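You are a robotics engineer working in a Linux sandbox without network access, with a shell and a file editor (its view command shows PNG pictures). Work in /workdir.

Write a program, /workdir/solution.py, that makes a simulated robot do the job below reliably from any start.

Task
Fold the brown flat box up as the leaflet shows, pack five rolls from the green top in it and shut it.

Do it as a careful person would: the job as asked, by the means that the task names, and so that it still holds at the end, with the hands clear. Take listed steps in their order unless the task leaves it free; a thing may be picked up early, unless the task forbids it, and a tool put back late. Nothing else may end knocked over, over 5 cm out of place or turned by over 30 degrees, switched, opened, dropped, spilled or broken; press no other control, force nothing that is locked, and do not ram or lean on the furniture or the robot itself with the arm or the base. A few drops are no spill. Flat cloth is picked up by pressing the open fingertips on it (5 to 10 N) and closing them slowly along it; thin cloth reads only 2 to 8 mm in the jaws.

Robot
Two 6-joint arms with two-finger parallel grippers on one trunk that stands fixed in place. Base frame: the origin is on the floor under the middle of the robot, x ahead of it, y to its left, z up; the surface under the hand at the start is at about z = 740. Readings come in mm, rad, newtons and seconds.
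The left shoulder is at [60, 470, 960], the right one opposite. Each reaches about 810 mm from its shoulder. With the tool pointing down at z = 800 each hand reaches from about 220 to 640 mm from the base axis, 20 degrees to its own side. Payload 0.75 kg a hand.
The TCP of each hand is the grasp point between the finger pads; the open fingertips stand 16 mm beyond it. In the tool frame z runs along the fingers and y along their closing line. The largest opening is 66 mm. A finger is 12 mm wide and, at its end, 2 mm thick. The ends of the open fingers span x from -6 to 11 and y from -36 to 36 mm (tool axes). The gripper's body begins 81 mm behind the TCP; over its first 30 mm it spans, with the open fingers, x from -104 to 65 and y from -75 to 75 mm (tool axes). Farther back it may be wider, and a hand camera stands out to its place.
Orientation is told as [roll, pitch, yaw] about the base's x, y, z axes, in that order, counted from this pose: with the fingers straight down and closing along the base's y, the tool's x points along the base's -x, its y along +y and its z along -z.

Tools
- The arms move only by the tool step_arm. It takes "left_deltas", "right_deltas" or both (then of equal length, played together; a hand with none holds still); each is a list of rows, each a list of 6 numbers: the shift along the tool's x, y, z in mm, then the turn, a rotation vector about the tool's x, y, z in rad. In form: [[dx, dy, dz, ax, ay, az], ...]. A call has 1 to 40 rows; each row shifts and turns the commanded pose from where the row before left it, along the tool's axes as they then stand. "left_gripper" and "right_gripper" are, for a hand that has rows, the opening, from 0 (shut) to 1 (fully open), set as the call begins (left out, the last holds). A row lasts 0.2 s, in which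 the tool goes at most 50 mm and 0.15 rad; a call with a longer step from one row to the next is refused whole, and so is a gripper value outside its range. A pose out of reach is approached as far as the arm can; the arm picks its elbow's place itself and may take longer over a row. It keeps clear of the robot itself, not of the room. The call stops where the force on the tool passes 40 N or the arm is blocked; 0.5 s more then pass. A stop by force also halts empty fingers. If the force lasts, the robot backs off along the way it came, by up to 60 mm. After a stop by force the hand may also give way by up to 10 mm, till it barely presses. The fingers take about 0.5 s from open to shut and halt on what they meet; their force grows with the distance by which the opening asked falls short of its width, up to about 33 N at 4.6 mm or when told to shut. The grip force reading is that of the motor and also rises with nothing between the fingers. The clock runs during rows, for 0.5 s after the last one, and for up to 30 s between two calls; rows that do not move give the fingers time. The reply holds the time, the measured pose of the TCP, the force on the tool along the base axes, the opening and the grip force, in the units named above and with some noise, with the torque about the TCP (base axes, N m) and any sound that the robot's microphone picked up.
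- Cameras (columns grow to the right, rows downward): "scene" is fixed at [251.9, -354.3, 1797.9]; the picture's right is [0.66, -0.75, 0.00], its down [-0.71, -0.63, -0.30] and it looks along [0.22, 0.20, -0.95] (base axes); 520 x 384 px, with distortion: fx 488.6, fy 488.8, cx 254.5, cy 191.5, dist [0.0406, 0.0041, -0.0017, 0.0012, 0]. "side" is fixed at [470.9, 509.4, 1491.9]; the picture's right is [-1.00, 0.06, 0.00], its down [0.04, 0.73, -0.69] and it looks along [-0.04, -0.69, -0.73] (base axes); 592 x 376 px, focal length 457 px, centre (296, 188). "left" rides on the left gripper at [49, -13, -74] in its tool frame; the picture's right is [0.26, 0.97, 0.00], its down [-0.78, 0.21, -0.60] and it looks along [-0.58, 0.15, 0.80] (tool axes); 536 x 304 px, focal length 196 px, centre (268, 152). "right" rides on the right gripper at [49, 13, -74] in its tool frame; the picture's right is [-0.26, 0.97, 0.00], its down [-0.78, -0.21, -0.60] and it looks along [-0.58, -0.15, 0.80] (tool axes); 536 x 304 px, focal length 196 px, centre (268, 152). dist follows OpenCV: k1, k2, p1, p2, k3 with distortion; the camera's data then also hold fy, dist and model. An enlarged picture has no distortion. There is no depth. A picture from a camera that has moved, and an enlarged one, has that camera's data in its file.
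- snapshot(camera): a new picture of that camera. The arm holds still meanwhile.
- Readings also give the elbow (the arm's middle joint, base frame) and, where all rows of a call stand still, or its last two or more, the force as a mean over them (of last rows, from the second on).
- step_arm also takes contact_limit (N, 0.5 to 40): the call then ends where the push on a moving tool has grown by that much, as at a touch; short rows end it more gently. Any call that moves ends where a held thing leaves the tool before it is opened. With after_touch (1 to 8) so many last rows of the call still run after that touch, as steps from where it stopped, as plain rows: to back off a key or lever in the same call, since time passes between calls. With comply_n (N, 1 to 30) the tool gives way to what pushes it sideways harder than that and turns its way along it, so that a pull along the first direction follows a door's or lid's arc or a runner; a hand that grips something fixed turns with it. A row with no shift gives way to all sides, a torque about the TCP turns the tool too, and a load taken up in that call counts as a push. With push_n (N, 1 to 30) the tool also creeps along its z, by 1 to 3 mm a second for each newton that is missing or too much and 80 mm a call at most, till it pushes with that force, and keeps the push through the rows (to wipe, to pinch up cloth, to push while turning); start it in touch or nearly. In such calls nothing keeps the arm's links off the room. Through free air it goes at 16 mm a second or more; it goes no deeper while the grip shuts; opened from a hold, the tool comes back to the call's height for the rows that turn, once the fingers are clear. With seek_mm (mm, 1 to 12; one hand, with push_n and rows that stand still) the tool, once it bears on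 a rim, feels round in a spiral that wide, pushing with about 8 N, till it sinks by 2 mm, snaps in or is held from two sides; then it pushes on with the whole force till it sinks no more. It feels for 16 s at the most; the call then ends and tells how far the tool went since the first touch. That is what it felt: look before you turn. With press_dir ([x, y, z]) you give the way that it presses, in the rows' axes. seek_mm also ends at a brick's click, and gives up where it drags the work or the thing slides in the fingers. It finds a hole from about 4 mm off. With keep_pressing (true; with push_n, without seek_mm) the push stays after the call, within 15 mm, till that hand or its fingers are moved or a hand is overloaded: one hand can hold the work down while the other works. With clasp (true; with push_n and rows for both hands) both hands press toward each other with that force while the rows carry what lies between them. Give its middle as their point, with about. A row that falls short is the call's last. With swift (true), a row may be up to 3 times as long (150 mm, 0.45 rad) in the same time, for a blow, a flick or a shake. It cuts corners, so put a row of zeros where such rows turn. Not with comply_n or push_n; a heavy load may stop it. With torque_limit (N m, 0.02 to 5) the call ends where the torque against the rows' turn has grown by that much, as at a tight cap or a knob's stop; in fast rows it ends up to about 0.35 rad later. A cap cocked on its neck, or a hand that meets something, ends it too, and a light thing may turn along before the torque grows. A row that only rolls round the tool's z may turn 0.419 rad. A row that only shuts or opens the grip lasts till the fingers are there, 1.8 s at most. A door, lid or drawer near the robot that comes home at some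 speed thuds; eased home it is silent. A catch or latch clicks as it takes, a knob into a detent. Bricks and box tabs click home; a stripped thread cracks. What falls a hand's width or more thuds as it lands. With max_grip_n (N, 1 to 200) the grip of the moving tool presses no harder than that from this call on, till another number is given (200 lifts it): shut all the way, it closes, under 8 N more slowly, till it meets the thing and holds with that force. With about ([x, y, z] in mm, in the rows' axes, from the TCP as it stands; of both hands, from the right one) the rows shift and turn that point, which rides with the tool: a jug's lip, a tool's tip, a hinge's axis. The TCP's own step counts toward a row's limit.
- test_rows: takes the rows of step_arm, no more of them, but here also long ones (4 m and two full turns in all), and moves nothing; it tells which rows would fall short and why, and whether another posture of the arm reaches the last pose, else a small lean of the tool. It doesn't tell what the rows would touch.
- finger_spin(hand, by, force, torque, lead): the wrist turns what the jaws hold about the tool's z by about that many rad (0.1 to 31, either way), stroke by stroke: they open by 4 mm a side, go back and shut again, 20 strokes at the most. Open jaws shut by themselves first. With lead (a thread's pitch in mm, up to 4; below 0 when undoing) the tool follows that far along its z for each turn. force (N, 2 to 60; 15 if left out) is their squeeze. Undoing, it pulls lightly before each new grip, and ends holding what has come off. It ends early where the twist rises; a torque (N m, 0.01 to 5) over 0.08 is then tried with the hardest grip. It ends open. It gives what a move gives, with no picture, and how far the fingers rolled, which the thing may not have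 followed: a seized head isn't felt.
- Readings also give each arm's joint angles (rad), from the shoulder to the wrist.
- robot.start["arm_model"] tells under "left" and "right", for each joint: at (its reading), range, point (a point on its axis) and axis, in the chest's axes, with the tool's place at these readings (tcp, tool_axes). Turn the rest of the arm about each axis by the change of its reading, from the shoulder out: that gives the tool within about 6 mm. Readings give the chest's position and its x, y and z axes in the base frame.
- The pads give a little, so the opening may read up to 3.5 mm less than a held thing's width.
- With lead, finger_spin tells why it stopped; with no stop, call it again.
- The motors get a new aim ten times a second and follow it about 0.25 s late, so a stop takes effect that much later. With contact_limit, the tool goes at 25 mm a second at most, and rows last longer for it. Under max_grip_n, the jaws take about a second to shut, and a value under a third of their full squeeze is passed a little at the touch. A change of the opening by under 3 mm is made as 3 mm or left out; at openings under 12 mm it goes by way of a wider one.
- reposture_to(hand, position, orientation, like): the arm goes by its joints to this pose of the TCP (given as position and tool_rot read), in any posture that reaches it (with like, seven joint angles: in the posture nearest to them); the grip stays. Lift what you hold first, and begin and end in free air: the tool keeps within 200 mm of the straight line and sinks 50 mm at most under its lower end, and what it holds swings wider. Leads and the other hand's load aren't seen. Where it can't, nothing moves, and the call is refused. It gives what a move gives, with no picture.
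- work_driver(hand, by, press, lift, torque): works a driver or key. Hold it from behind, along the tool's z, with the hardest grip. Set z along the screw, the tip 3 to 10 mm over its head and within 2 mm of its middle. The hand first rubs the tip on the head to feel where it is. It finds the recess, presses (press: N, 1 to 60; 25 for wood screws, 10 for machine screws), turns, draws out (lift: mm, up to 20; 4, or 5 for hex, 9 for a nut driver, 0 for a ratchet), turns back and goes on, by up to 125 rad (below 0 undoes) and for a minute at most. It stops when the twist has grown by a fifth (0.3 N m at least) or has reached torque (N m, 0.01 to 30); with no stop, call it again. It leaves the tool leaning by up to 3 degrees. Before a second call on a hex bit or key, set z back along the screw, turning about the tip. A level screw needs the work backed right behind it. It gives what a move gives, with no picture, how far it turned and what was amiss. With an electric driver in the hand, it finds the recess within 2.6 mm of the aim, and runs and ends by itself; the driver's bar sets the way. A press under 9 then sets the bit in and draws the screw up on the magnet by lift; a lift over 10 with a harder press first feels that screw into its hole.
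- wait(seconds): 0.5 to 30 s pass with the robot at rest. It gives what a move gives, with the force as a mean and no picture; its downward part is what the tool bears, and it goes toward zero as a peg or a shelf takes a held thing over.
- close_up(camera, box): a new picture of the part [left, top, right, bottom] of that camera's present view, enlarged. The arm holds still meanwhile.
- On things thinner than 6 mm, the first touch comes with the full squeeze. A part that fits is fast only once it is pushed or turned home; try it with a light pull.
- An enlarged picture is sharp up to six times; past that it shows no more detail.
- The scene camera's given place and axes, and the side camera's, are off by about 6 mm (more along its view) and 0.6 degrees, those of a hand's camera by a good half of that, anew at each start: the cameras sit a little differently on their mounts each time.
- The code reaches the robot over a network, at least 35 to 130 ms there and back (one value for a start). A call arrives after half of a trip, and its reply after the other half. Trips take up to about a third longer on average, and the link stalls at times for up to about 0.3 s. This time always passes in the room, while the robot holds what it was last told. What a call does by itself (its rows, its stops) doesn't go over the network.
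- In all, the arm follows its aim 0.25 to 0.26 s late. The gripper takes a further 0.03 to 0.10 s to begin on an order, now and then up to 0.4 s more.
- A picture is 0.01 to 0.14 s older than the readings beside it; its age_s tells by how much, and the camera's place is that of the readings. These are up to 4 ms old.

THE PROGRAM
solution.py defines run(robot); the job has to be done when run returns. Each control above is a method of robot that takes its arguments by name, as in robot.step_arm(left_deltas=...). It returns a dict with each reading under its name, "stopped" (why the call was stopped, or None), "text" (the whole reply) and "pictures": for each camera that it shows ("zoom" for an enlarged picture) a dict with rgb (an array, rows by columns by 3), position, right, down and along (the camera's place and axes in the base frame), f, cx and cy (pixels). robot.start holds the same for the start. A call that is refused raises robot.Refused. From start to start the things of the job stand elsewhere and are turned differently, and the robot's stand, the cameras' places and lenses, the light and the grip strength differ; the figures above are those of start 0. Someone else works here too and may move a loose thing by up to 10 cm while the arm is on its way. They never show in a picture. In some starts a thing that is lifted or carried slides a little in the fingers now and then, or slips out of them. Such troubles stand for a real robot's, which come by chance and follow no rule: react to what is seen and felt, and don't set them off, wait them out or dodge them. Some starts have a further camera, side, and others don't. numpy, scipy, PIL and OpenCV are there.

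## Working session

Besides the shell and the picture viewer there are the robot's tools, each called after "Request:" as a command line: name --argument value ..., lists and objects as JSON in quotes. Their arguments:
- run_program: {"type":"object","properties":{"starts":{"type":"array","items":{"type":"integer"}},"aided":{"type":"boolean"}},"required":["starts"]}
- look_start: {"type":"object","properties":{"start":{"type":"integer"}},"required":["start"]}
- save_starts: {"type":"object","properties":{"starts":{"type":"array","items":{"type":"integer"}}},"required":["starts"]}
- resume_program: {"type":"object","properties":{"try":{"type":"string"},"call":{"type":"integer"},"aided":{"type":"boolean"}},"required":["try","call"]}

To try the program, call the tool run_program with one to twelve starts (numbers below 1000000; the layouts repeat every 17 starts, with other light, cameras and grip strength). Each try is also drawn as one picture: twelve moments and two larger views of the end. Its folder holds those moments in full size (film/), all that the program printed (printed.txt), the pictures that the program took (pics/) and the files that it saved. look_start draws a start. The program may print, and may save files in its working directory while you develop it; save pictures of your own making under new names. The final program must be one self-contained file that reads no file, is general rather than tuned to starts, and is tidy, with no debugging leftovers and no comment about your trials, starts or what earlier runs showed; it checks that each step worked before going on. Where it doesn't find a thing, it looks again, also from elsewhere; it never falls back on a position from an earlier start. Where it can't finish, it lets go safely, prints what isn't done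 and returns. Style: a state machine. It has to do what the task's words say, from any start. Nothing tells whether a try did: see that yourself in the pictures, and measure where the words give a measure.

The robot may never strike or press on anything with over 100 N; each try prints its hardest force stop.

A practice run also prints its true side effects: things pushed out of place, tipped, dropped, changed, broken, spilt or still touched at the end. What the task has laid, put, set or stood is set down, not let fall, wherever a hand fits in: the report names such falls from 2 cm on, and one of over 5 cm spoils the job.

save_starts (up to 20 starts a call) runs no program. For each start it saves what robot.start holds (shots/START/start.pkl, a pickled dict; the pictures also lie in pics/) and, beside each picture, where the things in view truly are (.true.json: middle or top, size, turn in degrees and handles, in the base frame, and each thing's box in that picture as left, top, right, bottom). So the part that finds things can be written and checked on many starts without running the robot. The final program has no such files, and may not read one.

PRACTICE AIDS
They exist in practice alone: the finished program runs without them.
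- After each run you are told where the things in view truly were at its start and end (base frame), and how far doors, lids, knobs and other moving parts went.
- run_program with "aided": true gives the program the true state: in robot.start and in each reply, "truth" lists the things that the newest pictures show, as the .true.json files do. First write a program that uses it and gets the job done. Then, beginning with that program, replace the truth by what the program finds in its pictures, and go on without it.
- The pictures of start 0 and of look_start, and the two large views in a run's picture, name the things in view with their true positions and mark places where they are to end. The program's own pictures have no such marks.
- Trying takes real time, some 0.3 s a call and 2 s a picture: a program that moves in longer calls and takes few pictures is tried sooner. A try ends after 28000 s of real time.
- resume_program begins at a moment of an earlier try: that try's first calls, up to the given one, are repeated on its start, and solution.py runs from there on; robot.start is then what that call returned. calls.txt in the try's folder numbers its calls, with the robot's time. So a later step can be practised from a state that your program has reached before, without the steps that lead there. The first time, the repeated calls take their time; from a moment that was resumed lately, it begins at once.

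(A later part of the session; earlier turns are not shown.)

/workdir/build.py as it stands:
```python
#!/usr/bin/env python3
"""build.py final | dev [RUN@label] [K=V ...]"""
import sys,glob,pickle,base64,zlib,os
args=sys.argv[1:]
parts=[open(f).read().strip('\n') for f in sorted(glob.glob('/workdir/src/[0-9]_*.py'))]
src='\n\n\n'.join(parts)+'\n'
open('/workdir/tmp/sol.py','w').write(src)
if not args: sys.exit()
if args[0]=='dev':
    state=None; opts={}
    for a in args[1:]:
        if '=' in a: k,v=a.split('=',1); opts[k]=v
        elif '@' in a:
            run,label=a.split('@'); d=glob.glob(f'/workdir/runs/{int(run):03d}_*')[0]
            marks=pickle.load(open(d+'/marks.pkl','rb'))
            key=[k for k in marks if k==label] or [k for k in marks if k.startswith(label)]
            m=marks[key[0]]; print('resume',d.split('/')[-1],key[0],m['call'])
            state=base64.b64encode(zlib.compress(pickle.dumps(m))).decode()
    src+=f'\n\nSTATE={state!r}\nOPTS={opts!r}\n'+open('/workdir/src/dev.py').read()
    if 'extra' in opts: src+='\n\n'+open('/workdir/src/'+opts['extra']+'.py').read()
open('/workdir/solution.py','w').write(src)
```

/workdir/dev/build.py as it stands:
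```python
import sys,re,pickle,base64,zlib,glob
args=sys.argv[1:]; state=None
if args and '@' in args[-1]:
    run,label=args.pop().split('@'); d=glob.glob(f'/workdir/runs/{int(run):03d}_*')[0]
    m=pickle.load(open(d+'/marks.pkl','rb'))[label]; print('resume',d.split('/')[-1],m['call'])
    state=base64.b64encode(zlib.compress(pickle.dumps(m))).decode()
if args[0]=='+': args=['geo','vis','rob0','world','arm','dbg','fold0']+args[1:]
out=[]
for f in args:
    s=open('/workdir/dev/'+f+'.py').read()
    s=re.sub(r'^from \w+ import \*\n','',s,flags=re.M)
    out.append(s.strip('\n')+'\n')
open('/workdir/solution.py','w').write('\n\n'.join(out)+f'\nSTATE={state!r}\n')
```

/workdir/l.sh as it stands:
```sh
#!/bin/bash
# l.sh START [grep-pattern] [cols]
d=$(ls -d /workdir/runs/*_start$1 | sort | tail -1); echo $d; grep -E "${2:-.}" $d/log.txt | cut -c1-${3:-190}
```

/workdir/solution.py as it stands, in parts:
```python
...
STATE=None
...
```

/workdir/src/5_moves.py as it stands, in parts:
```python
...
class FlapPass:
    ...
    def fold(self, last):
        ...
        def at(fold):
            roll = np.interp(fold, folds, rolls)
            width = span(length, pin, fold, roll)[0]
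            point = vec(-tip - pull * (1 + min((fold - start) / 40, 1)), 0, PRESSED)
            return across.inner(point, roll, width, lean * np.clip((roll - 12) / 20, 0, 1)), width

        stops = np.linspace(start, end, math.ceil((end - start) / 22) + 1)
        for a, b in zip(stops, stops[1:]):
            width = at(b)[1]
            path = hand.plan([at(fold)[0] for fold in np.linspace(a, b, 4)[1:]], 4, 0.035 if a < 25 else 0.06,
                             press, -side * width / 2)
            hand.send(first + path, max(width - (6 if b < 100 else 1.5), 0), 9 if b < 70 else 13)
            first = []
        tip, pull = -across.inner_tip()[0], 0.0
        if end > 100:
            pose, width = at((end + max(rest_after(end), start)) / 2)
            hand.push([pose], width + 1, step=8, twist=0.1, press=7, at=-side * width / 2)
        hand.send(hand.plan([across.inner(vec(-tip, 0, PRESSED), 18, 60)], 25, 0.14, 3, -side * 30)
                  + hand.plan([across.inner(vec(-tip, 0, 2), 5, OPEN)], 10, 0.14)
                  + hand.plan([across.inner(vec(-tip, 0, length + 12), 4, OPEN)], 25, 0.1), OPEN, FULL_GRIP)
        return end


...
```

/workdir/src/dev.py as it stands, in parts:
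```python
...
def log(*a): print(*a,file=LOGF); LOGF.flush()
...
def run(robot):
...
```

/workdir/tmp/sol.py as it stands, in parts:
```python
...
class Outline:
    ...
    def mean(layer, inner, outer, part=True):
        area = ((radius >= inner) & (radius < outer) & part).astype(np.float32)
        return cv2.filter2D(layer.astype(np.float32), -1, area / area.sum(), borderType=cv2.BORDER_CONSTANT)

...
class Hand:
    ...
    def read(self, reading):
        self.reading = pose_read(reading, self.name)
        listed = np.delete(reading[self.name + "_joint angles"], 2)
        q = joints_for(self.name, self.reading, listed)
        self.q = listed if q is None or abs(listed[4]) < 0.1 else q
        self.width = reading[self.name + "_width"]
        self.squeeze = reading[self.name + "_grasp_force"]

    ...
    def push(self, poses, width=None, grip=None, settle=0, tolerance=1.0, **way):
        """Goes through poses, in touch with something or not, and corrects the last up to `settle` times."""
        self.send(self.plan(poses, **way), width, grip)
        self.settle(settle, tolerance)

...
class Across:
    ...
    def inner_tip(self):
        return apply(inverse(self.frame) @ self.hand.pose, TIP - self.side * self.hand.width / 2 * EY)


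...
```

```bash
cd /workdir; sed -n 331,640p src/6_job.py; cat src/dev.py
```

```text
    def pick_roll(self, hand, index):
        """Takes a roll up from the top; gives the tilt at which it is held."""
        others = self.rolls[:index] + self.rolls[index + 1:]
        for _ in range(4):
            hold = roll_hold(hand.name, self.rolls[index], others)
            if hold is None:
                raise Setback("a roll is out of reach")
            aimed = self.rolls[index]
            hand.travel(up(45) @ roll_pose(aimed, *hold), OPEN, above=100)
            seen = [roll for roll in find_rolls(hand.look(), aimed - 110, aimed + 110, cell=1.0)
                    if all(np.linalg.norm(roll - other) > 25 for other in others) and not self.in_box(roll)]
            if not seen:
                raise Setback("a roll is not where it was")
            self.rolls[index] = min(seen, key=lambda roll: np.linalg.norm(roll - aimed))
            if np.linalg.norm(self.rolls[index] - aimed) < 20:
                break
        pose = roll_pose(self.rolls[index], *hold)
        hand.move([up(22) @ pose], settle=1, tolerance=2)
        hand.move([pose], step=15, settle=1)
        hand.set_width(0)
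        if not 48 < hand.width < 57:
            raise Setback("the roll is not in the jaws")
        hand.carrying = True
        return hold[1]

    @staticmethod
    def put_roll(hand, pose, above):
        hand.travel(up(above - 20) @ pose, above=above + 20, settle=1, tolerance=2)
        if hand.width < 46:
            raise Setback("the roll has slipped from the jaws")
        hand.move([up(1) @ pose], step=15, settle=1)
        hand.carrying = False
        hand.set_width(60, rows=1)
        hand.move([up(above) @ pose])

    def shift_roll(self, hand, index, allowed, cost):
        """Carries a roll low over the top to the best of the allowed spots that is free."""
        others = self.rolls[:index] + self.rolls[index + 1:]
        spots = [spot for area in self.green for spot in sorted(filter(allowed, area), key=cost)
                 if all(np.linalg.norm(spot - other) > 63 for other in others)]
        if not spots:
            raise Setback("there is no free spot for a roll")
        tilt = self.pick_roll(hand, index)
        for spot in spots:
            hold = roll_hold(hand.name, spot, others, [tilt])
            if hold:
                self.put_roll(hand, roll_pose(spot, *hold), 45)
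                self.rolls[index] = spot
                return
        raise Setback("there is no free spot for a roll")

    @staticmethod
    def is_aside(point, margin=0):
        return (point - margin > (270, 190)).all() and np.linalg.norm(point - SHOULDER["left"][:2]) + margin < 582

    def put_rolls_aside(self):
        """Brings all rolls on the top to the left, off the place where the box is folded and near the left hand."""
        for index in sorted(range(len(self.rolls)), key=lambda i: -self.rolls[i][1]):
            if self.is_aside(self.rolls[index]):
                continue
            left, right = (np.linalg.norm(self.rolls[index] - SHOULDER[name][:2]) for name in ("left", "right"))
            if left > max(right, 680):
                self.park(self.left)
                self.shift_roll(self.right, index, lambda spot: spot[0] > 330,
                                lambda spot: np.linalg.norm(spot - (380, -10)))
                self.park(self.right)
            self.shift_roll(self.left, index, lambda spot: self.is_aside(spot, 12), lambda spot: 5 * spot[1] + spot[0])

    # ---- states

    def survey(self):
        self.locate(np.radians(np.arange(-180, 180, 4)))
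        self.calibrate(self.right, vec(0, -70, 0), (((-60, -50, 115), 80, 0, 0), ((-20, 70, 95), 110, 20, -90),
                                                    ((-100, 40, 95), -140, 18, -130)))
        self.park(self.right)
        self.calibrate(self.left, vec(0, 150, 0), (((-20, 90, 115), -80, 20, 0), ((-90, 70, 95), -60, 15, -45),
                                                   ((20, 70, 90), -70, 35, 50)))
        return "clear"

    def clear(self):
        for _ in range(3):
            self.list_rolls()
            if len(self.rolls) < ROLLS:
                raise Setback(f"only {len(self.rolls)} rolls are to be seen")
            if all(self.is_aside(roll) for roll in self.rolls):
                return "near_side"
            self.put_rolls_aside()
        raise Setback("the rolls do not stay aside")

    def near_side(self):
        self.park(self.left)
        room = apply(self.world.box(), vec(-160, 0, 0))[0] - 255
        if room < 0 and self.world.fold("near side") < 10:
            self.drag(EX * (10 - room))
        self.fold_flap("near side", 78, 148)
        return "far_side"

    def far_side(self):
        self.bring(FOLDING_PLACE)
        self.fold_flap("far side", 78, 148)
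        return "back_ears"

    def back_ears(self):
        self.bring(FOLDING_PLACE, 22, 6)
        self.right.travel(self.world.box() @ pointing(vec(0, -220, 110), 90, 20), OPEN)
        self.pin(self.left)
        for name in EARS["back"]:
            self.sweep_ear(self.right, name, 160)
        return "front_ears"

    def front_ears(self):
        self.unpin()
        self.left.travel(self.world.box() @ pointing(vec(-40, 220, 110), -70, 20), OPEN)
        self.bring(FOLDING_PLACE, 25, 7)
        self.pin(self.right)
        for name in EARS["front"]:
            self.sweep_ear(self.left, name, 145)
        return "front_wall"

    def front_wall(self):
        self.bring(FOLDING_PLACE, 28, 8)
        self.pin(self.right)
        for _ in range(5):
            front, lip = self.look_at_front()
            if front > 26:
                return "lock"
            if lip_point(front, lip, 57.5)[2] < 14:
                self.lift_lip()
            else:
                self.lift_front(front, lip)
        raise Setback("the front wall does not stay up")

    def lock(self):
        front, lip = self.world.fold("front"), self.world.fold("rim") + self.world.fold("inner")
        self.left.heard = ""
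        if lip < 150:
            self.roll_lip_over(front, lip)
        self.click_tabs()
        self.clicks += self.left.heard.count("click")
        front, lip = self.look_at_front()
        if front < 84 or lip < 150 or self.clicks < 2:
            raise Setback("the front wall has not locked")
        self.world.expect(LOCKED, 1)
        return "lid_flaps"

    def lid_flaps(self):
        self.park(self.left)
        for name, enough, last in (("near wing", 85, 165), ("far wing", 85, 165), ("tuck", 55, 125)):
            if self.world.fold(name) < enough:
                self.bring(on_table(418, -110), 60 if name != "near wing" or self.world.x[0] > 408 else 8, 10)
                self.fold_flap(name, enough, last)
        return "open_lid"

    def open_lid(self):
        self.bring(FOLDING_PLACE, 30, 10)
        self.right.travel(self.world.box() @ pointing(vec(0, -220, 110), 90, 20), OPEN)
        self.hold_front(-40, -22)
        for name in EARS["back"]:
            self.sweep_ear(self.right, name, 168)
        self.right.travel(self.world.box() @ pointing(vec(0, -220, 110), 90, 20), OPEN)
        start, held = self.world.box(), self.left.goal
        self.left.push([up(1) @ between(start, PACKING_PLACE, k) @ inverse(start) @ held for k in (0.3, 0.6, 1)],
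                       step=15, settle=1)
        self.world.moved_to(PACKING_PLACE)
        self.let_front_go()
        self.crease_back()
        return "pack"

    def crease_back(self):
        """Tips the empty box forward, goes under the lid and raises it once, so that it stays off the top."""
        left, right = self.left, self.right
        self.hold_front(0, 0)
        across, box, held = Across(right, "back"), self.world.box(), left.goal
        right.travel(across.inner(vec(250, 0, 40), -45, 20), 20)

        def tipped(angle):
            return box @ about(vec(0, 83, 0), turn_deg(-EX, angle)) @ inverse(box) @ held

        left.push([tipped(angle) for angle in (5, 10, 17)], twist=0.06)
        right.push([paddle(across, back, lid, width=20) for back, lid in ((14, 0), (20, 2), (25, 4))], step=16)
        left.push([tipped(angle) for angle in (12, 6, 0)], twist=0.06, press=3)
        rise = (33, 7), (42, 9), (52, 11), (62, 12), (72, 12), (80, 12)
        right.push([paddle(across, back, lid, width=20) for back, lid in rise], step=14)
        right.push([paddle(across, back, lid, width=20) for back, lid in rise[-2::-1] + ((22, 3), (12, 0))]
                   + [across.inner(vec(260, 0, 45), -45, 20)], step=20)
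        self.let_front_go()
        self.world.expect({"back": 24, "lid": 0}, 8)
        self.look_at_lid()

    def look_at_lid(self):
        options = [{"back": back, "lid": lid} for back in range(0, 91, 3) for lid in range(-8, 25, 4)]
        self.look_from(self.right, self.world.box() @ pointing(vec(-60, -360, 190), 75, 20), options, above=180)

    def pack(self):
        hand = self.left
        while len(self.packed) < ROLLS:
            seat, toward = next(entry for entry in ROLL_SEATS if entry[0] not in self.packed)
            self.look_from(hand, self.world.box() @ pointing(vec(-30, 110, 110), -70, 10))
            self.pick_roll(hand, 0)
            box = self.world.box()
            poses = [roll_pose(apply(box, vec(*seat, 0))[:2], bearing(box[:, 0]) + way, 0, TABLE_Z + CARD)
                     for way in (toward, toward + 180)]
            self.rolls.pop(0)
            self.put_roll(hand, min(poses, key=hand.wrist_turn), 70)
            self.packed.append(seat)
        return "shut"

    def shut(self):
        left, right = self.left, self.right
        self.look_at_lid()
        front, back = Across(left, "front"), Across(right, "back")
        self.look_from(left, poke(front, 125, 80, -35))
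        left.move([poke(front, 100, 42), poke(front, 83, 42)], 0, step=12, settle=1)
        low = self.world.fold("back") + 0.7 * self.world.fold("lid") - 9
        right.travel(back.inner(vec(260, 0, 45), -45, 20), 20, above=150)
        right.move([paddle(back, low, 0, width=20)], step=16)
        rise = [stage for stage in ((25, 4), (33, 7), (42, 9), (52, 11), (62, 12), (72, 12), (82, 12), (90, 13))
                if stage[0] > low + 5]
        right.push([paddle(back, *stage, width=np.interp(stage[0], (25, 55), (20, OPEN))) for stage in rise], OPEN,
                   step=14)
        for stages in (((22, 122), (29, 100), (35, 76)), ((40, 58), (46, 53)), ((54, 47), (60, 49)), ((66, 48),)):
            right.push([paddle(back, 90, lid, at) for lid, at in stages], step=8, settle=1)
        tuck = self.world.fold("tuck")
        left.move([poke(front, 115, 50), poke(front, 115, 105), poke(front, *tuck_face(24, tuck, 32, 10))],
                  step=15, settle=1)
        for folds in ((tuck, 80, 95), (112,)):
            left.push([poke(front, *tuck_face(24, fold, 32)) for fold in folds], step=6, settle=1)
        for rise, fold, r in ((20, 110, 30), (16, 107, 28), (12, 103, 23)):
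            right.push([paddle(back, 90, 90 - rise, 48)], step=2, settle=1, press=3, at=-back.side * OPEN / 2)
            left.push([poke(front, *tuck_face(rise, fold, r))], step=4)
        left.move([poke(front, 100, 68), poke(front, 130, 100)], step=15)
        for lid, press in ((84, 5), (89, 8)):
            right.push([paddle(back, 90, lid, 48)], step=2, press=press, at=-back.side * OPEN / 2)
        off = paddle(back, 90, 86, 48)
        right.send(right.plan([off], 1, 0.1) + right.plan([off @ shift(0, 0, -70)], 20, 0.1))
        self.world.expect({"back": 89, "lid": 88, "tuck": 91, "near wing": 90, "far wing": 90,
                           "near back ear": 90, "far back ear": 90}, 2)
        return "check"

    def check(self):
        self.park(self.right)
        hand = self.left
        self.look_from(hand, self.world.box() @ pointing(vec(-30, 150, 110), -70, 10), options_for("lid", 30, 92))
        for x in (0,):
            def pose(height):
                return self.world.box() @ pointing(vec(x, 55, height), 0, 0, 90)
            hand.travel(pose(80), 50)
            hand.move([pose(66)], step=10, settle=1)
            hand.push([pose(56)], step=2, press=10)
            hand.send(hand.plan([pose(60)], 2, 0.1) + hand.plan([pose(110)], 25, 0.1))
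        self.look_from(hand, self.world.box() @ pointing(vec(-30, 150, 110), -70, 10), options_for("lid", 30, 92))
        self.park()
        return "done"

    def let_go(self):
        """Opens both hands and lifts them clear."""
        self.pinning = None
        for hand in (self.left, self.right):
            hand.drop_plans()
            if hand.pose[2, 3] < TABLE_Z + 130:
                hand.set_width(min(max(hand.width + 12, 30), OPEN), grip=FULL_GRIP)
                hand.move([hand.pose @ shift(0, 0, -75)], step=15)

    def recover(self):
        self.let_go()
        self.locate(self.world.x[2] + np.radians(np.arange(-45, 46, 3)))


STEPS = {
    "survey": "finding the box",
    "clear": "putting the rolls aside",
    "near_side": "folding up the near side",
    "far_side": "folding up the far side",
    "back_ears": "turning in the back ears",
    "front_ears": "turning in the front ears",
    "front_wall": "folding up the front wall",
    "lock": "locking the front wall",
    "lid_flaps": "folding the lid's flaps",
    "open_lid": "creasing the back wall",
    "pack": "packing the rolls",
    "shut": "shutting the lid",
    "check": "pressing the lid home",
}
TRIES = 4


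def run(robot, job=None, state="survey"):
    job = job or Job(robot)
    setbacks, upset = dict.fromkeys(STEPS, 0), False
    while state != "done" and setbacks[state] < TRIES:
        try:
            if upset:
                job.recover()
            state, upset = getattr(job, state)(), False
        except (Setback, robot.Refused) as trouble:
            print(f"Setback in {STEPS[state]}: {trouble}")
            setbacks[state], upset = setbacks[state] + 1, True
    if state == "done":
        print("The box is folded, packed with five rolls and shut.")
    else:
        print("Not done:", ", ".join(list(STEPS.values())[list(STEPS).index(state):]))
# ================= DEV HOOKS =================
import sys,pickle,base64,zlib,time,traceback,copy
np.set_printoptions(linewidth=200,suppress=True,precision=1)
SHORT={'right side':'near side','left side':'far side','right front ear':'near front ear','left front ear':'far front ear','right back ear':'near back ear','left back ear':'far back ear','front wall':'front','wall top':'rim','inner wall':'inner','back wall':'back','lid':'lid','lid flap':'tuck','right lid wing':'near wing','left lid wing':'far wing'}
def truth(reply):
    out={}
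    for t in reply.get('truth',None) or []:
        n=t['name']
        if n=='brown flat box': out['box']=(*t['centre'],(t['yaw']+360)%360-180,t['tilt'])
        elif 'now' in t and n.startswith('brown'): out[SHORT.get(n[15:],n[15:])]=t['now']
        elif n=='roll': out.setdefault('rolls',[]).append((*t['centre'],t.get('tilt',0)))
    return out
def brief(n): return ''.join(w[0] for w in n.split()).upper() if ' ' in n else n
LOGF=open('log.txt','w'); LOOKF=open('looks.pkl','wb'); MARKS={}; G={}
def log(*a): print(*a,file=LOGF); LOGF.flush()
def where():
    f=sys._getframe(2); names=[]
    while f and len(names)<2:
        n=f.f_code.co_name
        if n not in ('send','push','move','settle','set_width','travel','g','dev_send','look','observe','look_from','dev_see','wrapped','<lambda>','scene_view'): names.append(f'{n}:{f.f_lineno}')
        f=f.f_back
    return names[0]
def tline(tr):
    b=tr.get('box')
    return ' '.join(f'{brief(k)}={v:.0f}' for k,v in sorted(tr.items()) if k not in('box','rolls') and abs(v)>0.6)+(f' box {b[0]:.0f} {b[1]:.0f} {b[3]:.0f}'+(f' UP {b[2]:.0f} {b[4]}' if b[2]>742 or b[4]>1 else '') if b else '')
class Counted:
    def __init__(self,robot,n=0): self._r=robot; self.n=n; self.start=robot.start; self.Refused=robot.Refused; self.last=robot.start; self.picture=None
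    def __getattr__(self,k):
        f=getattr(self._r,k)
        def g(**kw):
            self.n+=1
            r=self.last=f(**kw)
            if k in('snapshot','close_up'): self.picture=list(r['pictures'].values())[0]
            if k=='step_arm':
                name='left' if 'left_deltas' in kw else 'right'; job=G['job']; hand=getattr(job,name)
                q=joints_for(name,pose_read(r,name),hand.aim); q=hand.q if q is None else q
                B=inverse(job.world.box()); T=B@job.world.tool(name,q); w=r[name+'_width']
                tip=apply(T,TIP); miss=tip-apply(B@hand.goal,TIP); F=B[:3,:3]@np.array(r[name+'_ft_force'])
                f0=lambda v:','.join(f'{x:.0f}' for x in v)
                extra=' '.join(f'[{kk[:60]}: {str(v)[:160]}]' for kk,v in r.items() if (kk not in self.start and kk!='truth' and 'joints allow' not in kk and 'mean force' not in kk) or (kk=='stopped' and v))
                log(f"{self.n} {r['t']:.0f}s {where()} {name[0].upper()}{len(kw[name+'_deltas'])} tip {f0(tip)} miss {f0(miss)} w{w:.0f} g{r[name+'_grasp_force']:.0f} F{f0(F)} |",tline(truth(r)),extra)
            return r
        return g
_see=World.see
def dev_see(self,view,options=(),reach=12):
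    R=G['robot']; tr=truth(R.last); before=dict(x=self.x.copy(),cov=self.cov.copy()); t0=time.time()
    ok=_see(self,view,options,reach); f=self.folds(); b=tr.get('box')
    p={k:(cv2.imencode('.png',np.ascontiguousarray(v[:,:,::-1]))[1] if k=='rgb' else v) for k,v in R.picture.items()}
    pickle.dump(dict(n=R.n,where=where(),name=view.name,picture=p,joints=view.joints,mount=getattr(view,'mount',None),options=list(options),reach=reach,truth=tr,ok=ok,after=self.x.copy(),**before),LOOKF); LOOKF.flush()
    errs=' '.join(f'{brief(k)}={f[k]:.0f}/{tr[k]:.0f}' for k in HINGES if k in tr and (abs(f[k]-tr[k])>3 or (options and k in options[0]))) if tr else ' '.join(f'{brief(k)}={v:.0f}' for k,v in f.items() if abs(v)>0.6)
    log(f"{R.n} SEE {view.name} {where()} {'ok' if ok else 'FAIL'} clash {outline_clash(view,self.box_in(view),panel_frames(f)):.2f} {time.time()-t0:.1f}s box",
        f'{self.x[0]:.0f} {self.x[1]:.0f} {math.degrees(self.x[2]):.1f}', 'err',vec(self.x[0]-b[0],self.x[1]-b[1],math.degrees(self.x[2])-b[3]) if b else '',errs)
    if OPTS.get('truth') and tr:
        bad={k:tr[k] for k in HINGES if k in tr and abs(f[k]-tr[k])>5}
        if bad or not ok:
            self.x,self.cov=before['x'],before['cov']
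            self.expect({k:tr[k] for k in HINGES if k in tr and (abs(tr[k]-self.fold(k))>2 or k in bad)},1.0)
            if b and not ok and view.name!='scene':
                for i,(v,s) in enumerate(((b[0],3),(b[1],3),(math.radians(b[3]),0.02))): self.reset(i,v,s)
            ok2=_see(self,view,(),reach); log('    truth used',list(bad),ok2); ok=ok2 or bool(b)
    return ok
World.see=dev_see
def snapshot_job(job):
    d={k:v for k,v in job.__dict__.items() if k not in('robot','world','left','right','scene','pinning')}
    hands={h.name:{k:v for k,v in h.__dict__.items() if k not in('robot','world')} for h in (job.left,job.right)}
    scene={k:v for k,v in job.scene.__dict__.items() if not(isinstance(v,np.ndarray) and v.size>100)}
    return copy.deepcopy(dict(job=d,hands=hands,world=job.world.__dict__,scene=scene,pinning=job.pinning.name if job.pinning else None))
def restore_job(m,robot):
    job=Job.__new__(Job); job.__dict__.update(m['job']); job.robot=robot; job.world=World(); job.world.__dict__.update(m['world'])
    for n,d in m['hands'].items():
        h=Hand.__new__(Hand); h.__dict__.update(d); h.robot,h.world=robot,job.world; setattr(job,n,h)
    job.scene=View.__new__(View); job.scene.__dict__.update(m['scene']); job.pinning=getattr(job,m['pinning']) if m['pinning'] else None
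    return job
def mark(label,state=None):
    key=f"{label}.{G['robot'].n}"; MARKS[key]=dict(snapshot_job(G['job']),call=G['robot'].n,state=state or label)
    pickle.dump(MARKS,open('marks.pkl','wb')); log('=== MARK',key,f"real {time.time()-G['t0']:.0f}")
class Enough(Exception): pass
def wrap_state(name):
    f=getattr(Job,name)
    def wrapped(self):
        mark(name)
        if name==OPTS.get('stop'): raise Enough()
        try: return f(self)
        except (Setback,G['robot'].Refused) as e:
            log('!!! SETBACK',name,e,' <- '.join(f'{x.name}:{x.lineno}' for x in traceback.extract_tb(e.__traceback__)[:0:-1]))
            G['setbacks']=G.get('setbacks',0)+1
            if G['setbacks']>int(OPTS.get('setbacks',99)): raise Enough()
            raise
    setattr(Job,name,wrapped)
def shot(name,centre=(0,0,30),half=190):
    job=G['job']; job.scene_view(apply(job.world.box(),[np.array(centre)+half*vec(np.cos(a),np.sin(a),0) for a in np.arange(0,6.28,0.5)]))
    cv2.imwrite(name+'.png',G['robot'].picture['rgb'][:,:,::-1]); log('SHOT',name,tline(truth(G['robot'].last)),np.round(truth(G['robot'].last).get('rolls',[])).tolist())
real_run=run
def run(robot):
    G['t0']=time.time()
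    for n in STEPS: wrap_state(n)
    if STATE:
        m=pickle.loads(zlib.decompress(base64.b64decode(STATE))); R=G['robot']=Counted(robot,m['call']); job=restore_job(m,R); state=OPTS.get('state',m['state'])
    else:
        R=G['robot']=Counted(robot); job=Job(R); state='survey'
    G['job']=job
    try:
        if 'experiment' in globals(): experiment(job)
        else: real_run(R,job,state)
    except Enough: pass
    except Exception: log(traceback.format_exc()[-700:]); print(traceback.format_exc()[-300:])
    shot('end'); log('END real',round(time.time()-G['t0']),'offsets',*(np.degrees(job.world.x[s]) for s in JOINT_OFFSET.values()))
    print('calls',R.n,'setbacks',G.get('setbacks',0)); print(' '*2600)
```

```bash
cd /workdir; ./l.sh 2 . 210 | tail -32; ./l.sh 5 . 210 | tail -24; ls runs | tail -5; ls dev
```

```text
71 100s pick_roll:1395 L14 tip -130,221,51 miss -1,-0,-1 w66 g0 F-6,14,2 |  box 435 -249 -1 
73 101s pick_roll:1404 L1 tip -129,218,31 miss 0,-4,2 w66 g0 F2,-2,3 |  box 435 -249 -1 
74 102s pick_roll:1404 L1 tip -133,223,21 miss -3,2,-8 w66 g0 F10,-22,-5 |  box 435 -249 -1 
75 103s pick_roll:1405 L2 tip -131,221,6 miss -2,-0,-1 w66 g0 F-9,17,4 |  box 435 -249 -1 
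76 104s pick_roll:1405 L1 tip -130,222,7 miss -1,1,-0 w66 g0 F-10,20,2 |  box 435 -249 -1 
77 105s pick_roll:1406 L2 tip -130,223,7 miss -0,1,-0 w52 g33 F-10,18,3 |  box 435 -249 -1 
78 108s put_roll:1414 L15 tip 102,458,30 miss -3,-2,-2 w52 g33 F-14,8,3 |  box 435 -249 -1 
79 109s put_roll:1414 L1 tip 108,458,33 miss 2,-2,1 w52 g33 F-19,9,2 |  box 435 -249 -1 
80 110s put_roll:1417 L2 tip 108,458,10 miss 2,-2,2 w52 g33 F5,-2,3 |  box 435 -249 -1 
81 111s put_roll:1417 L1 tip 106,459,6 miss 1,-1,-2 w52 g33 F17,-9,8 |  box 435 -249 -1 
82 112s put_roll:1419 L1 tip 105,460,5 miss -1,-0,-3 w60 g0 F-2,2,2 |  box 435 -249 -1 
83 113s put_roll:1420 L3 tip 104,461,49 miss -2,0,-3 w60 g0 F0,0,-6 |  box 435 -249 -1 
84 117s park:1088 L17 tip -147,679,242 miss -0,-0,-2 w66 g0 F10,-2,2 |  box 435 -249 -1 
=== MARK near_side.85 real 50
86 121s fold_flap:1244 R14 tip -85,-44,81 miss -1,1,-0 w66 g0 F1,1,4 |  box 435 -249 -1 
87 SEE right fold_flap:1244 ok clash 0.08 0.2s box 428 -251 -1.3 err [-6.9 -2.3 -0.3] NS=-0/0
88 122s fold_flap:1248 R5 tip -130,-1,30 miss 2,-1,1 w66 g0 F3,2,4 |  box 435 -249 -1 
89 SEE right fold_flap:1249 ok clash 0.02 0.1s box 428 -251 -1.4 err [-7.4 -2.  -0.4] 
90 123s land:929 R1 tip -129,0,30 miss 3,0,0 w66 g0 F-6,-8,2 |  box 435 -249 -1 
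91 124s land:929 R1 tip -131,1,30 miss 1,1,0 w66 g0 F6,6,-5 |  box 435 -249 -1 
92 125s land:930 R2 tip -132,2,6 miss -0,2,1 w66 g0 F2,3,4 |  box 435 -249 -1 
93 126s land:930 R1 tip -132,1,4 miss -1,1,-1 w66 g0 F2,2,5 |  box 435 -249 -1 
94 127s land:930 R1 tip -134,-0,4 miss -2,-0,-1 w66 g0 F5,7,-8 |  box 435 -249 -1 
95 128s land:931 R4 tip -133,-0,1 miss -1,-0,2 w66 g0 F2,4,26 |  box 435 -249 -1 
96 134s fold:942 R1 tip -131,-0,2 miss 1,-0,2 w59 g9 F3,-0,20 |  box 434 -249 -1 
97 137s fold:967 R12 tip -129,-1,11 miss -3,-1,2 w58 g10 F-15,-10,24 | NS=20 box 434 -248 -1 
98 140s fold:967 R9 tip -122,-0,18 miss -1,-0,2 w57 g9 F-17,-7,25 | NS=37 box 437 -246 0 
99 142s fold:967 R6 tip -114,0,23 miss 0,0,2 w55 g8 F-19,-5,30 | NS=54 box 439 -245 0 
100 143s fold:973 R9 tip -115,1,26 miss 13,1,-43 w59 g0 F2,2,-2 | back=-1 NS=23 box 439 -245 0 UP 744 1 [stopped: stopped in row 2 (right hand): the force on the tool passed its limit at 40 N (the readings are 
!!! SETBACK near_side stopped in row 2 (right hand): the force on the tool passed its limit at 40 N (the readings are from after the stop); the commanded pose is now the measured one send:781 <- fold:973 <- fol
SHOT end back=-1 NS=23 box 439 -245 0 UP 744 1 [[290.0, 207.0, 750.0, 0.0], [356.0, 207.0, 750.0, 0.0], [417.0, 209.0, 750.0, 0.0], [486.0, 209.0, 750.0, 0.0], [549.0, 206.0, 750.0, 0.0]]
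END real 64 offsets [-0.6 -0.1  0.2  3.   1.   3.7] [-0.2 -0.1  0.4 -0.8  2.  -0.7]
106 162s land:930 R1 tip -129,2,5 miss 2,2,-0 w66 g0 F-7,-2,3 |  box 481 -305 17 
107 163s land:930 R1 tip -131,2,5 miss 1,2,-0 w66 g0 F7,0,-7 |  box 481 -305 17 
108 164s land:931 R4 tip -131,2,1 miss 1,2,2 w66 g0 F5,1,17 |  box 480 -305 17 
109 170s fold:942 R1 tip -130,2,1 miss 1,2,2 w61 g6 F4,0,16 |  box 479 -305 17 
110 173s fold:967 R13 tip -125,2,10 miss -0,2,1 w60 g8 F-15,-1,23 | NS=21 box 482 -304 17 
111 176s fold:967 R9 tip -118,2,18 miss 2,2,1 w59 g7 F-17,-1,22 | NS=39 box 485 -302 17 
112 178s fold:967 R6 tip -110,2,23 miss 4,2,1 w56 g8 F-20,0,28 | NS=56 box 486 -302 17 
113 180s fold:973 R9 tip -120,1,69 miss 3,1,0 w66 g0 F0,-0,-7 | NS=24 box 489 -302 17 
114 182s fold_flap:1244 R8 tip -84,-42,82 miss 1,3,1 w66 g0 F2,1,5 | NS=24 box 489 -302 17 
115 SEE right fold_flap:1244 ok clash 0.07 0.2s box 486 -301 16.7 err [-3.2  0.6 -0.3] NS=18/24
    truth used ['near side'] True
116 184s fold_flap:1248 R4 tip -125,0,38 miss 1,0,1 w66 g0 F0,-0,4 | NS=24 box 489 -302 17 
117 SEE right fold_flap:1249 ok clash 0.02 0.1s box 485 -302 16.7 err [-3.7 -0.1 -0.3] 
118 186s land:929 R1 tip -126,-0,36 miss 0,-0,-1 w66 g0 F-0,-1,5 | NS=24 box 489 -302 17 
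119 187s land:930 R3 tip -126,0,6 miss 0,0,-0 w66 g0 F3,1,5 | NS=24 box 489 -302 17 
120 188s land:931 R4 tip -125,-0,3 miss 1,-0,2 w66 g1 F1,-2,22 | NS=24 box 489 -302 17 
121 194s fold:942 R1 tip -125,-0,3 miss 1,-0,2 w61 g7 F2,-2,22 | NS=24 box 487 -303 17 
122 197s fold:967 R12 tip -120,0,10 miss -1,0,2 w58 g8 F-17,-2,24 | NS=44 box 490 -302 17 
123 199s fold:967 R6 tip -111,0,17 miss 1,0,2 w54 g7 F-20,-0,25 | NS=64 box 493 -301 16 
124 201s fold:967 R6 tip -101,1,20 miss 4,1,1 w46 g6 F-19,-2,29 | NS=76 box 503 -298 16 
125 202s fold:973 R10 tip -100,1,27 miss 18,1,-42 w50 g0 F-13,-1,4 | NS=36 box 505 -298 16 [stopped: stopped in row 2 (right hand): the force on the tool passed its limit at 41 N (the readings are from after th
!!! SETBACK near_side stopped in row 2 (right hand): the force on the tool passed its limit at 41 N (the readings are from after the stop); the commanded pose is now the measured one send:781 <- fold:973 <- fol
SHOT end NS=36 box 505 -298 16 [[285.0, 206.0, 750.0, 0.0], [349.0, 206.0, 750.0, 0.0], [417.0, 206.0, 750.0, 0.0], [482.0, 207.0, 750.0, 0.0], [546.0, 207.0, 750.0, 0.0]]
END real 91 offsets [-0.1  0.  -0.1  1.2 -0.  -0.5] [ 0.4 -0.   0.3 -1.3  0.4 -1.7]
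061_start5
062_start2
062_start5
063_start2
063_start5
an1.py
an2.py
an3.py
an4.py
arm.py
b.sh
build.py
dbg.py
e1.py
e10.py
e11.py
e12.py
e13.py
e14.py
e15.py
e16.py
e17.py
e18.py
e19.py
e2.py
e20.py
e21.py
e22.py
e23.py
e24.py
e25.py
e26.py
e27.py
e28.py
e29.py
e3.py
e4.py
e5.py
e6.py
e7.py
e8.py
e9.py
ear.py
fold0.py
fold1.py
fold2.py
front.py
front2.py
geo.py
k.py
k2.py
lib0.py
lid.py
mont.py
rect.py
rect2.py
rob0.py
top.py
two.py
util.py
vis.py
world.py
```

```bash
cd /workdir; cat dev/fold2.py; grep -h "stopped" runs/063_start*/log.txt | cut -c100-600
```

```text
from e26 import *
AMAX=47
def span2(L,d,t,a):
    """opening at which the outer finger meets the flap, and how far up the pad its edge is"""
    if t<84.3+a: return span(L,d,t,a)
    return (d*sin(t)+1.35-1.35*-cos(t))/sin(t-a), span(L,d,t,a)[1]
def fold_pass(rig,name,last,N=9):
    W=rig.world; A=rig.arms[h]; L=FLAP[name][0]; th=max(W.angle(name),0)
    d=min(61-span(L,0,th,0)[0],12 if th<8 else 0.8*L); w=min(span(L,d,th,0)[0]+5,66)
    a0=np.interp(th,(6,10,30),(-2.4,-1.5,1))
    H=place(rig,name); lean=best_lean(A,H,best_sign(A,H))
    print('PASS',name,round(th),round(d),lean)
    H,s=land(rig,name,d,w,14,a0,max(L*sin(th)+14,30),np.interp(th,(6,10,30),(0.25,0.45,0.5)))
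    P=pin_force(H)+2; pull=0
    if th<38:
        rig.grip(h,w-14,rows=1,max_grip_n=8); tell(rig,'grip',H,s,name)
        pin=-inner_tip(rig,H,s)[0]; d=A.width+0.5-span(L,0,th,0)[0]; pull=3
    else: pin=d
    over=span(L,d,th,0)[1]
    def stuck(a): return a+math.degrees(math.asin(min((over+d*sin(a)+1.35*cos(a))/L,1)))
    rolls=np.linspace(0,AMAX,48); ts=[min(stuck(a),a+80) for a in rolls]
    end=last if ts[-1]-AMAX>43 else min(ts[-1],last)
    while span2(L,d,end,AMAX)[0]<3 or (end>140 and (L*cos(end)+d)*cos(AMAX+5.7)+(L*sin(end)-1.35)*sin(AMAX+5.7)<0): end-=1
    def pose(t,w=None):
        a=np.interp(t,ts,rolls); w=span2(L,d,t,a)[0] if w is None else w
        return jaws(H,(-pin-pull*(1+min((t-th)/40,1)),0,ZP),a,w,s,lean*np.clip((a-12)/20,0,1)),w
    first=A.commands([jaws(H,(-pin-pull,0,ZP),a0,A.width,s)],2,0.025,P,-s*A.width/4) if pull else []
    stops=np.linspace(th,end,math.ceil((end-th)/22)+1)
    for t0,t in zip(stops,stops[1:]):
        w=pose(t)[1]
        rig.send(h,first+A.commands([pose(k)[0] for k in np.linspace(t0,t,4)[1:]],4,0.035 if t0<25 else 0.06,P,-s*w/2),max(w-(6 if t<100 else 1.5),0),max_grip_n=N if t<70 else 13); first=[]
        tell(rig,f't{t:.0f} w{w:.0f}',H,s,name)
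    rest=max(0.59*(end-15),th); pin=-inner_tip(rig,H,s)[0]; pull=0
    if end>100:
        p,w=pose((end+rest)/2); rig.send(h,A.commands([p],8,0.1,7,-s*w/2),w+1)
    rig.send(h,A.commands([jaws(H,(-pin,0,ZP),18,60,s)],25,0.14,3,-s*30)+A.commands([jaws(H,(-pin,0,2),5,66,s)],10,0.14)
             +A.commands([jaws(H,(-pin,0,L+12),4,66,s)],25,0.1),66,max_grip_n=200)
    tell(rig,'up',H,s,name); sync(rig)
def fold_flap(rig,name,rest,last):
    use('right')
    for k in range(7):
        if rig.world.angle(name)>=rest: return
        fold_pass(rig,name,last)
44 1 [stopped: stopped in row 2 (right hand): the force on the tool passed its limit at 40 N (the readings are from after the stop); the commanded pose is now the measured one] [stops so far: 1, the hardest at 40 N] [stopped in row 2 (right hand): the force on the tool passed its limit at 40 N (the readings are from after the stop); the commanded pose is now the measured one]
 (the readings are from after the stop); the commanded pose is now the measured one send:781 <- fold:973 <- fold_flap:1252 <- near_side:1481
: stopped in row 2 (right hand): the force on the tool passed its limit at 41 N (the readings are from after the stop); the commanded pose is now the measured one] [stops so far: 1, the hardest at 41 N] [stopped in row 2 (right hand): the force on the tool passed its limit at 41 N (the readings are from after the stop); the commanded pose is now the measured one]
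 (the readings are from after the stop); the commanded pose is now the measured one send:781 <- fold:973 <- fold_flap:1252 <- near_side:1481
```

```bash
cd /workdir; cat dev/rob0.py dev/arm.py | head -260
```

```text
from vis import *
import pickle


def pose_read(reading, hand):
    return frame(Rotation.from_euler("xyz", reading[hand + "_tool_rot"]).as_matrix() @ DOWN, reading[hand + "_position"])


def between(a, b, t):
    return frame(a[:3, :3] @ turn(t * rotvec_of(a[:3, :3].T @ b[:3, :3])), a[:3, 3] + t * (b[:3, 3] - a[:3, 3]))


def spaced(poses, step, twist):
    out = []
    for a, b in zip(poses, poses[1:]):
        d = inverse(a) @ b
        n = max(1, math.ceil(np.linalg.norm(d[:3, 3]) / step - 1e-6), math.ceil(np.linalg.norm(rotvec_of(d[:3, :3])) / twist - 1e-6))
        out += [between(a, b, (i + 1) / n) for i in range(n)]
    return out


def row_of(a, b):
    d = inverse(a) @ b
    return [float(x) for x in (*d[:3, 3], *rotvec_of(d[:3, :3]))]


def tool_at(pos, z, y):
    z = unit(z)
    y = unit(np.asarray(y, float) - z * (np.asarray(y, float) @ z))
    return frame(np.column_stack([np.cross(y, z), y, z]), pos)
from world import *

LEVER = vec(450, 450, 350, 200, 200, 40)
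STIFFNESS = vec(43, 265, 227, 10.4, 37, 10.4) * 1e3


class Arm:
    """One arm, driven in joint space with a lead that cancels the joints' friction."""

    def __init__(self, hand, world, reading):
        self.hand, self.world = hand, world
        self.q = None
        self.read(reading)
        self.sent = pose_read(reading, hand)
        self.aim = self.q.copy()
        self.way = np.zeros(6)
        self.lag = np.zeros(6)
        self.run_up = np.zeros(6)
        self.press, self.lead = 0.0, np.zeros(6)
        self.learned = {1: np.zeros(6), -1: np.zeros(6)}

    def read(self, reading):
        listed = np.delete(reading[self.hand + "_joint angles"], 2)
        q = joints_for(self.hand, pose_read(reading, self.hand), listed)
        self.q = listed if q is None or abs(listed[4]) < 0.1 else q
        self.width = reading[self.hand + "_width"]
        self.force = np.array(reading[self.hand + "_ft_force"])

    @property
    def pose(self):
        return self.world.tool(self.hand, self.q)

    def joints(self, pose, near=None):
        offset = self.world.x[JOINT_OFFSET[self.hand]]
        q = joints_for(self.hand, pose, (self.aim if near is None else near) + offset)
        return None if q is None else q - offset

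    def friction_lag(self, q, way):
        reach = np.linalg.norm(apply(arm_frames(self.hand, q)[-1], vec(0, 0, -90))[:2] - SHOULDER[self.hand][:2])
        forward = vec(-4, -17, -6, -3, -7, -4) * 1e-3 + self.learned[1]
        backward = vec(3, max(12 + 0.1 * (reach - 280), 12), 10, 4, 3, 3) * 1e-3 + self.learned[-1]
        return np.where(way > 0, forward, backward)

    def commands(self, poses, step, twist, press=0.0, at=0.0):
        """Commanded poses that carry the tool through the true poses, at last pressing down with the point `at` of the closing line."""
        out = []
        self.run_up = np.zeros(6)
        poses = spaced([self.world.tool(self.hand, self.aim)] + list(poses), step, twist)
        for pose, push in zip(poses, np.linspace(self.press, press, len(poses) + 1)[1:]):
            q = self.joints(pose)
            if q is None:
                raise RuntimeError("out of reach")
            dq = q - self.aim
            way = np.where(np.abs(dq) < 1e-6, self.way, np.sign(dq))
            self.run_up = np.where(way == self.way, self.run_up, 0) + np.abs(dq)
            limit = 8 * np.abs(dq)
            self.lag += np.clip(self.friction_lag(q, way) - self.lag, -limit, limit)
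            self.aim, self.way = q, way
            force = -push * EZ
            wrench = np.concatenate([force, np.cross(pose[:3, :3] @ vec(TIP_X, at, TIP_Z), force)])
            self.lead = jacobian(self.hand, q).T @ wrench / STIFFNESS
            self.lead[1] *= np.interp(self.lag[1], (-0.01, 0.02), (1.0, 1.35))
            out.append(arm_frames(self.hand, q - self.lag + self.lead)[-1])
        self.press = press
        return out

    def learn(self):
        miss = self.q - self.aim
        for j in np.flatnonzero(self.run_up > 0.02):
            self.learned[int(self.way[j])][j] += 0.4 * np.clip(miss[j], -0.015, 0.015)

    def correction(self):
        """The next commanded pose that takes up what is left of the joints' misses."""
        miss = self.aim - self.q
        for j in np.flatnonzero(np.abs(miss) * LEVER > 0.5):
            way = np.sign(miss[j])
            ahead = self.q[j] - (self.aim[j] - self.lag[j])
            usual = self.friction_lag(self.aim, np.full(6, way))[j]
            if way != self.way[j] or way * (ahead - usual) > 0.004:
                self.lag[j] = usual + way * 0.002
            else:
                self.lag[j] -= 0.8 * miss[j]
            self.way[j] = way
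        return arm_frames(self.hand, self.aim - self.lag)[-1]

    def miss(self):
        d = inverse(self.world.tool(self.hand, self.aim)) @ self.pose
        return np.linalg.norm(apply(d, vec(0, 0, TIP_Z)) - vec(0, 0, TIP_Z)), math.degrees(np.linalg.norm(rotvec_of(d[:3, :3])))


class Rig:
    """The robot with its arms and cameras."""

    def __init__(self, robot):
        self.robot = robot
        self.world = World()
        self.arms = {hand: Arm(hand, self.world, robot.start) for hand in SHOULDER}
        self.reply = robot.start
        self.cams = robot.start.get("pictures")

    def send(self, hand, commanded, width=None, **options):
        arm = self.arms[hand]
        poses = []
        for a, b in zip([arm.sent] + commanded, commanded):
            poses += spaced([a, b], 48, 0.14)
        if width is not None:
            options[hand + "_gripper"] = float(np.clip(width / 66, 0, 1))
        for i in range(0, len(poses), 40):
            part = poses[i:i + 40]
            options[hand + "_deltas"] = [row_of(a, b) for a, b in zip([arm.sent] + part, part)]
            self.reply = self.robot.step_arm(**options)
            arm.sent = part[-1]
            for each in self.arms.values():
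                each.read(self.reply)
            short = [f"{k}: {v}" for k, v in self.reply.items() if "out of reach" in k]
            if short:
                raise RuntimeError(short[0])
            if self.reply["stopped"]:
                print("STOPPED", self.reply["stopped"])
                arm.sent = pose_read(self.reply, hand)
                arm.aim, arm.lag, arm.press, arm.way = arm.q.copy(), np.zeros(6), 0.0, np.zeros(6)
                break
        self.world.hand_moved(hand)
        return self.reply

    def move(self, hand, poses, width=None, step=30.0, twist=0.11, free=True, settle=0, tolerance=1.0, press=0.0, at=0.0,
             **options):
        arm = self.arms[hand]
        poses = poses if isinstance(poses, list) else [poses]
        self.send(hand, arm.commands(poses, step, twist, press, at), width, **options)
        for _ in range(3):
            if "left the tool" in (self.reply["stopped"] or ""):
                self.send(hand, arm.commands(poses[-1:], step, twist, press, at), width, **options)
        if free and not press:
            arm.learn()
        for _ in range(settle):
            mm, degrees = arm.miss()
            if mm < tolerance and degrees < 0.5 * tolerance:
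                break
            self.send(hand, [arm.correction()])

    def grip(self, hand, width, rows=2, **options):
        return self.send(hand, [self.arms[hand].sent] * rows, width, **options)

    def view(self, name, picture):
        view = View(picture)
        view.name, view.given = name, view.pose
        if name in self.arms:
            arm = self.arms[name]
            view.joints = arm.q.copy()
            if name not in self.world.mount:
                mount = fit_mount(view, inverse(pose_read(self.reply, name)) @ view.given, arm.width)
                if mount is None:
                    return None
                self.world.mount[name] = mount
        view.pose = self.world.camera(view)
        return view

    def look(self, name):
        self.seen = self.robot.snapshot(camera=name)
        return self.view(name, self.seen["pictures"][name])

    def zoom(self, name, points):
        """A close-up from a fixed camera of the part that holds the points."""
        whole = self.view(name, self.cams[name])
        at = whole.project(points)
        box = np.clip([*at.min(0), *at.max(0)], 0, [*whole.size] * 2)
        self.seen = self.robot.close_up(camera=name, box=[int(v) for v in box])
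        return self.view(name, self.seen["pictures"]["zoom"])
```

```bash
cd /workdir; python3 - <<'E'
import re
p='src/5_moves.py'; s=open(p).read()
s=s.replace("""        tip, pull = -across.inner_tip()[0], 0.0
        if end > 100:""","""        tip, pull = -across.inner_tip()[0], 0.0
        hand.push([at(end)[0]], press=4, at=-side * hand.width / 2)
        if end > 100:""")
s=s.replace("hand.push([pose], width + 1, step=8, twist=0.1, press=7, at=-side * width / 2)","hand.push([pose], width + 1, step=8, twist=0.1, press=5, at=-side * width / 2)")
open(p,'w').write(s)
p='build.py'; s=open(p).read()
s=s.replace("state=None; opts={}","state=None; opts={}; ms=[]")
s=s.replace("""run,label=a.split('@'); d=glob.glob(f'/workdir/runs/{int(run):03d}_*')[0]""","""run,label=a.split('@'); run,_,st=run.partition('/'); d=glob.glob(f'/workdir/runs/{int(run):03d}_'+(f'start{st}' if st else '*'))[0]""")
s=s.replace("state=base64.b64encode(zlib.compress(pickle.dumps(m))).decode()","ms.append(m); state=base64.b64encode(zlib.compress(pickle.dumps(ms))).decode()")
open(p,'w').write(s)
p='src/dev.py'; s=open(p).read()
s=s.replace("call=G['robot'].n,state=state or label)","call=G['robot'].n,state=state or label,print=fingerprint(G['robot'].last))")
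s=s.replace("def mark(label","""def fingerprint(r):
    if 'right_position' in r: return np.array([*r['left_position'],*r['right_position'],r['t']])
    p=list(r['pictures'].values())[0]; return np.array([*p['position'],p['f'],p['cx'],p['cy'],p['rgb'].mean()])
def mark(label""")
s=s.replace("m=pickle.loads(zlib.decompress(base64.b64decode(STATE)));","m=min(pickle.loads(zlib.decompress(base64.b64decode(STATE))),key=lambda m:np.abs(m.get('print',0)-fingerprint(robot.start)).sum());")
open(p,'w').write(s)
E
cat > r.sh <<'E'
#!/bin/bash
# r.sh [pattern] [cols] [tail]: all starts of the newest run
n=$(ls /workdir/runs | sort | tail -1 | cut -d_ -f1)
for d in /workdir/runs/${RUN:-$n}_*; do echo "#### $(basename $d)"; grep -E "${1:-MARK|SETBACK|END|Error|SHOT}" $d/log.txt | cut -c1-${2:-200} | tail -${3:-1000}; done
E
chmod +x r.sh; ./build.py dev truth=1 setbacks=0
```

```text
(no output)
```

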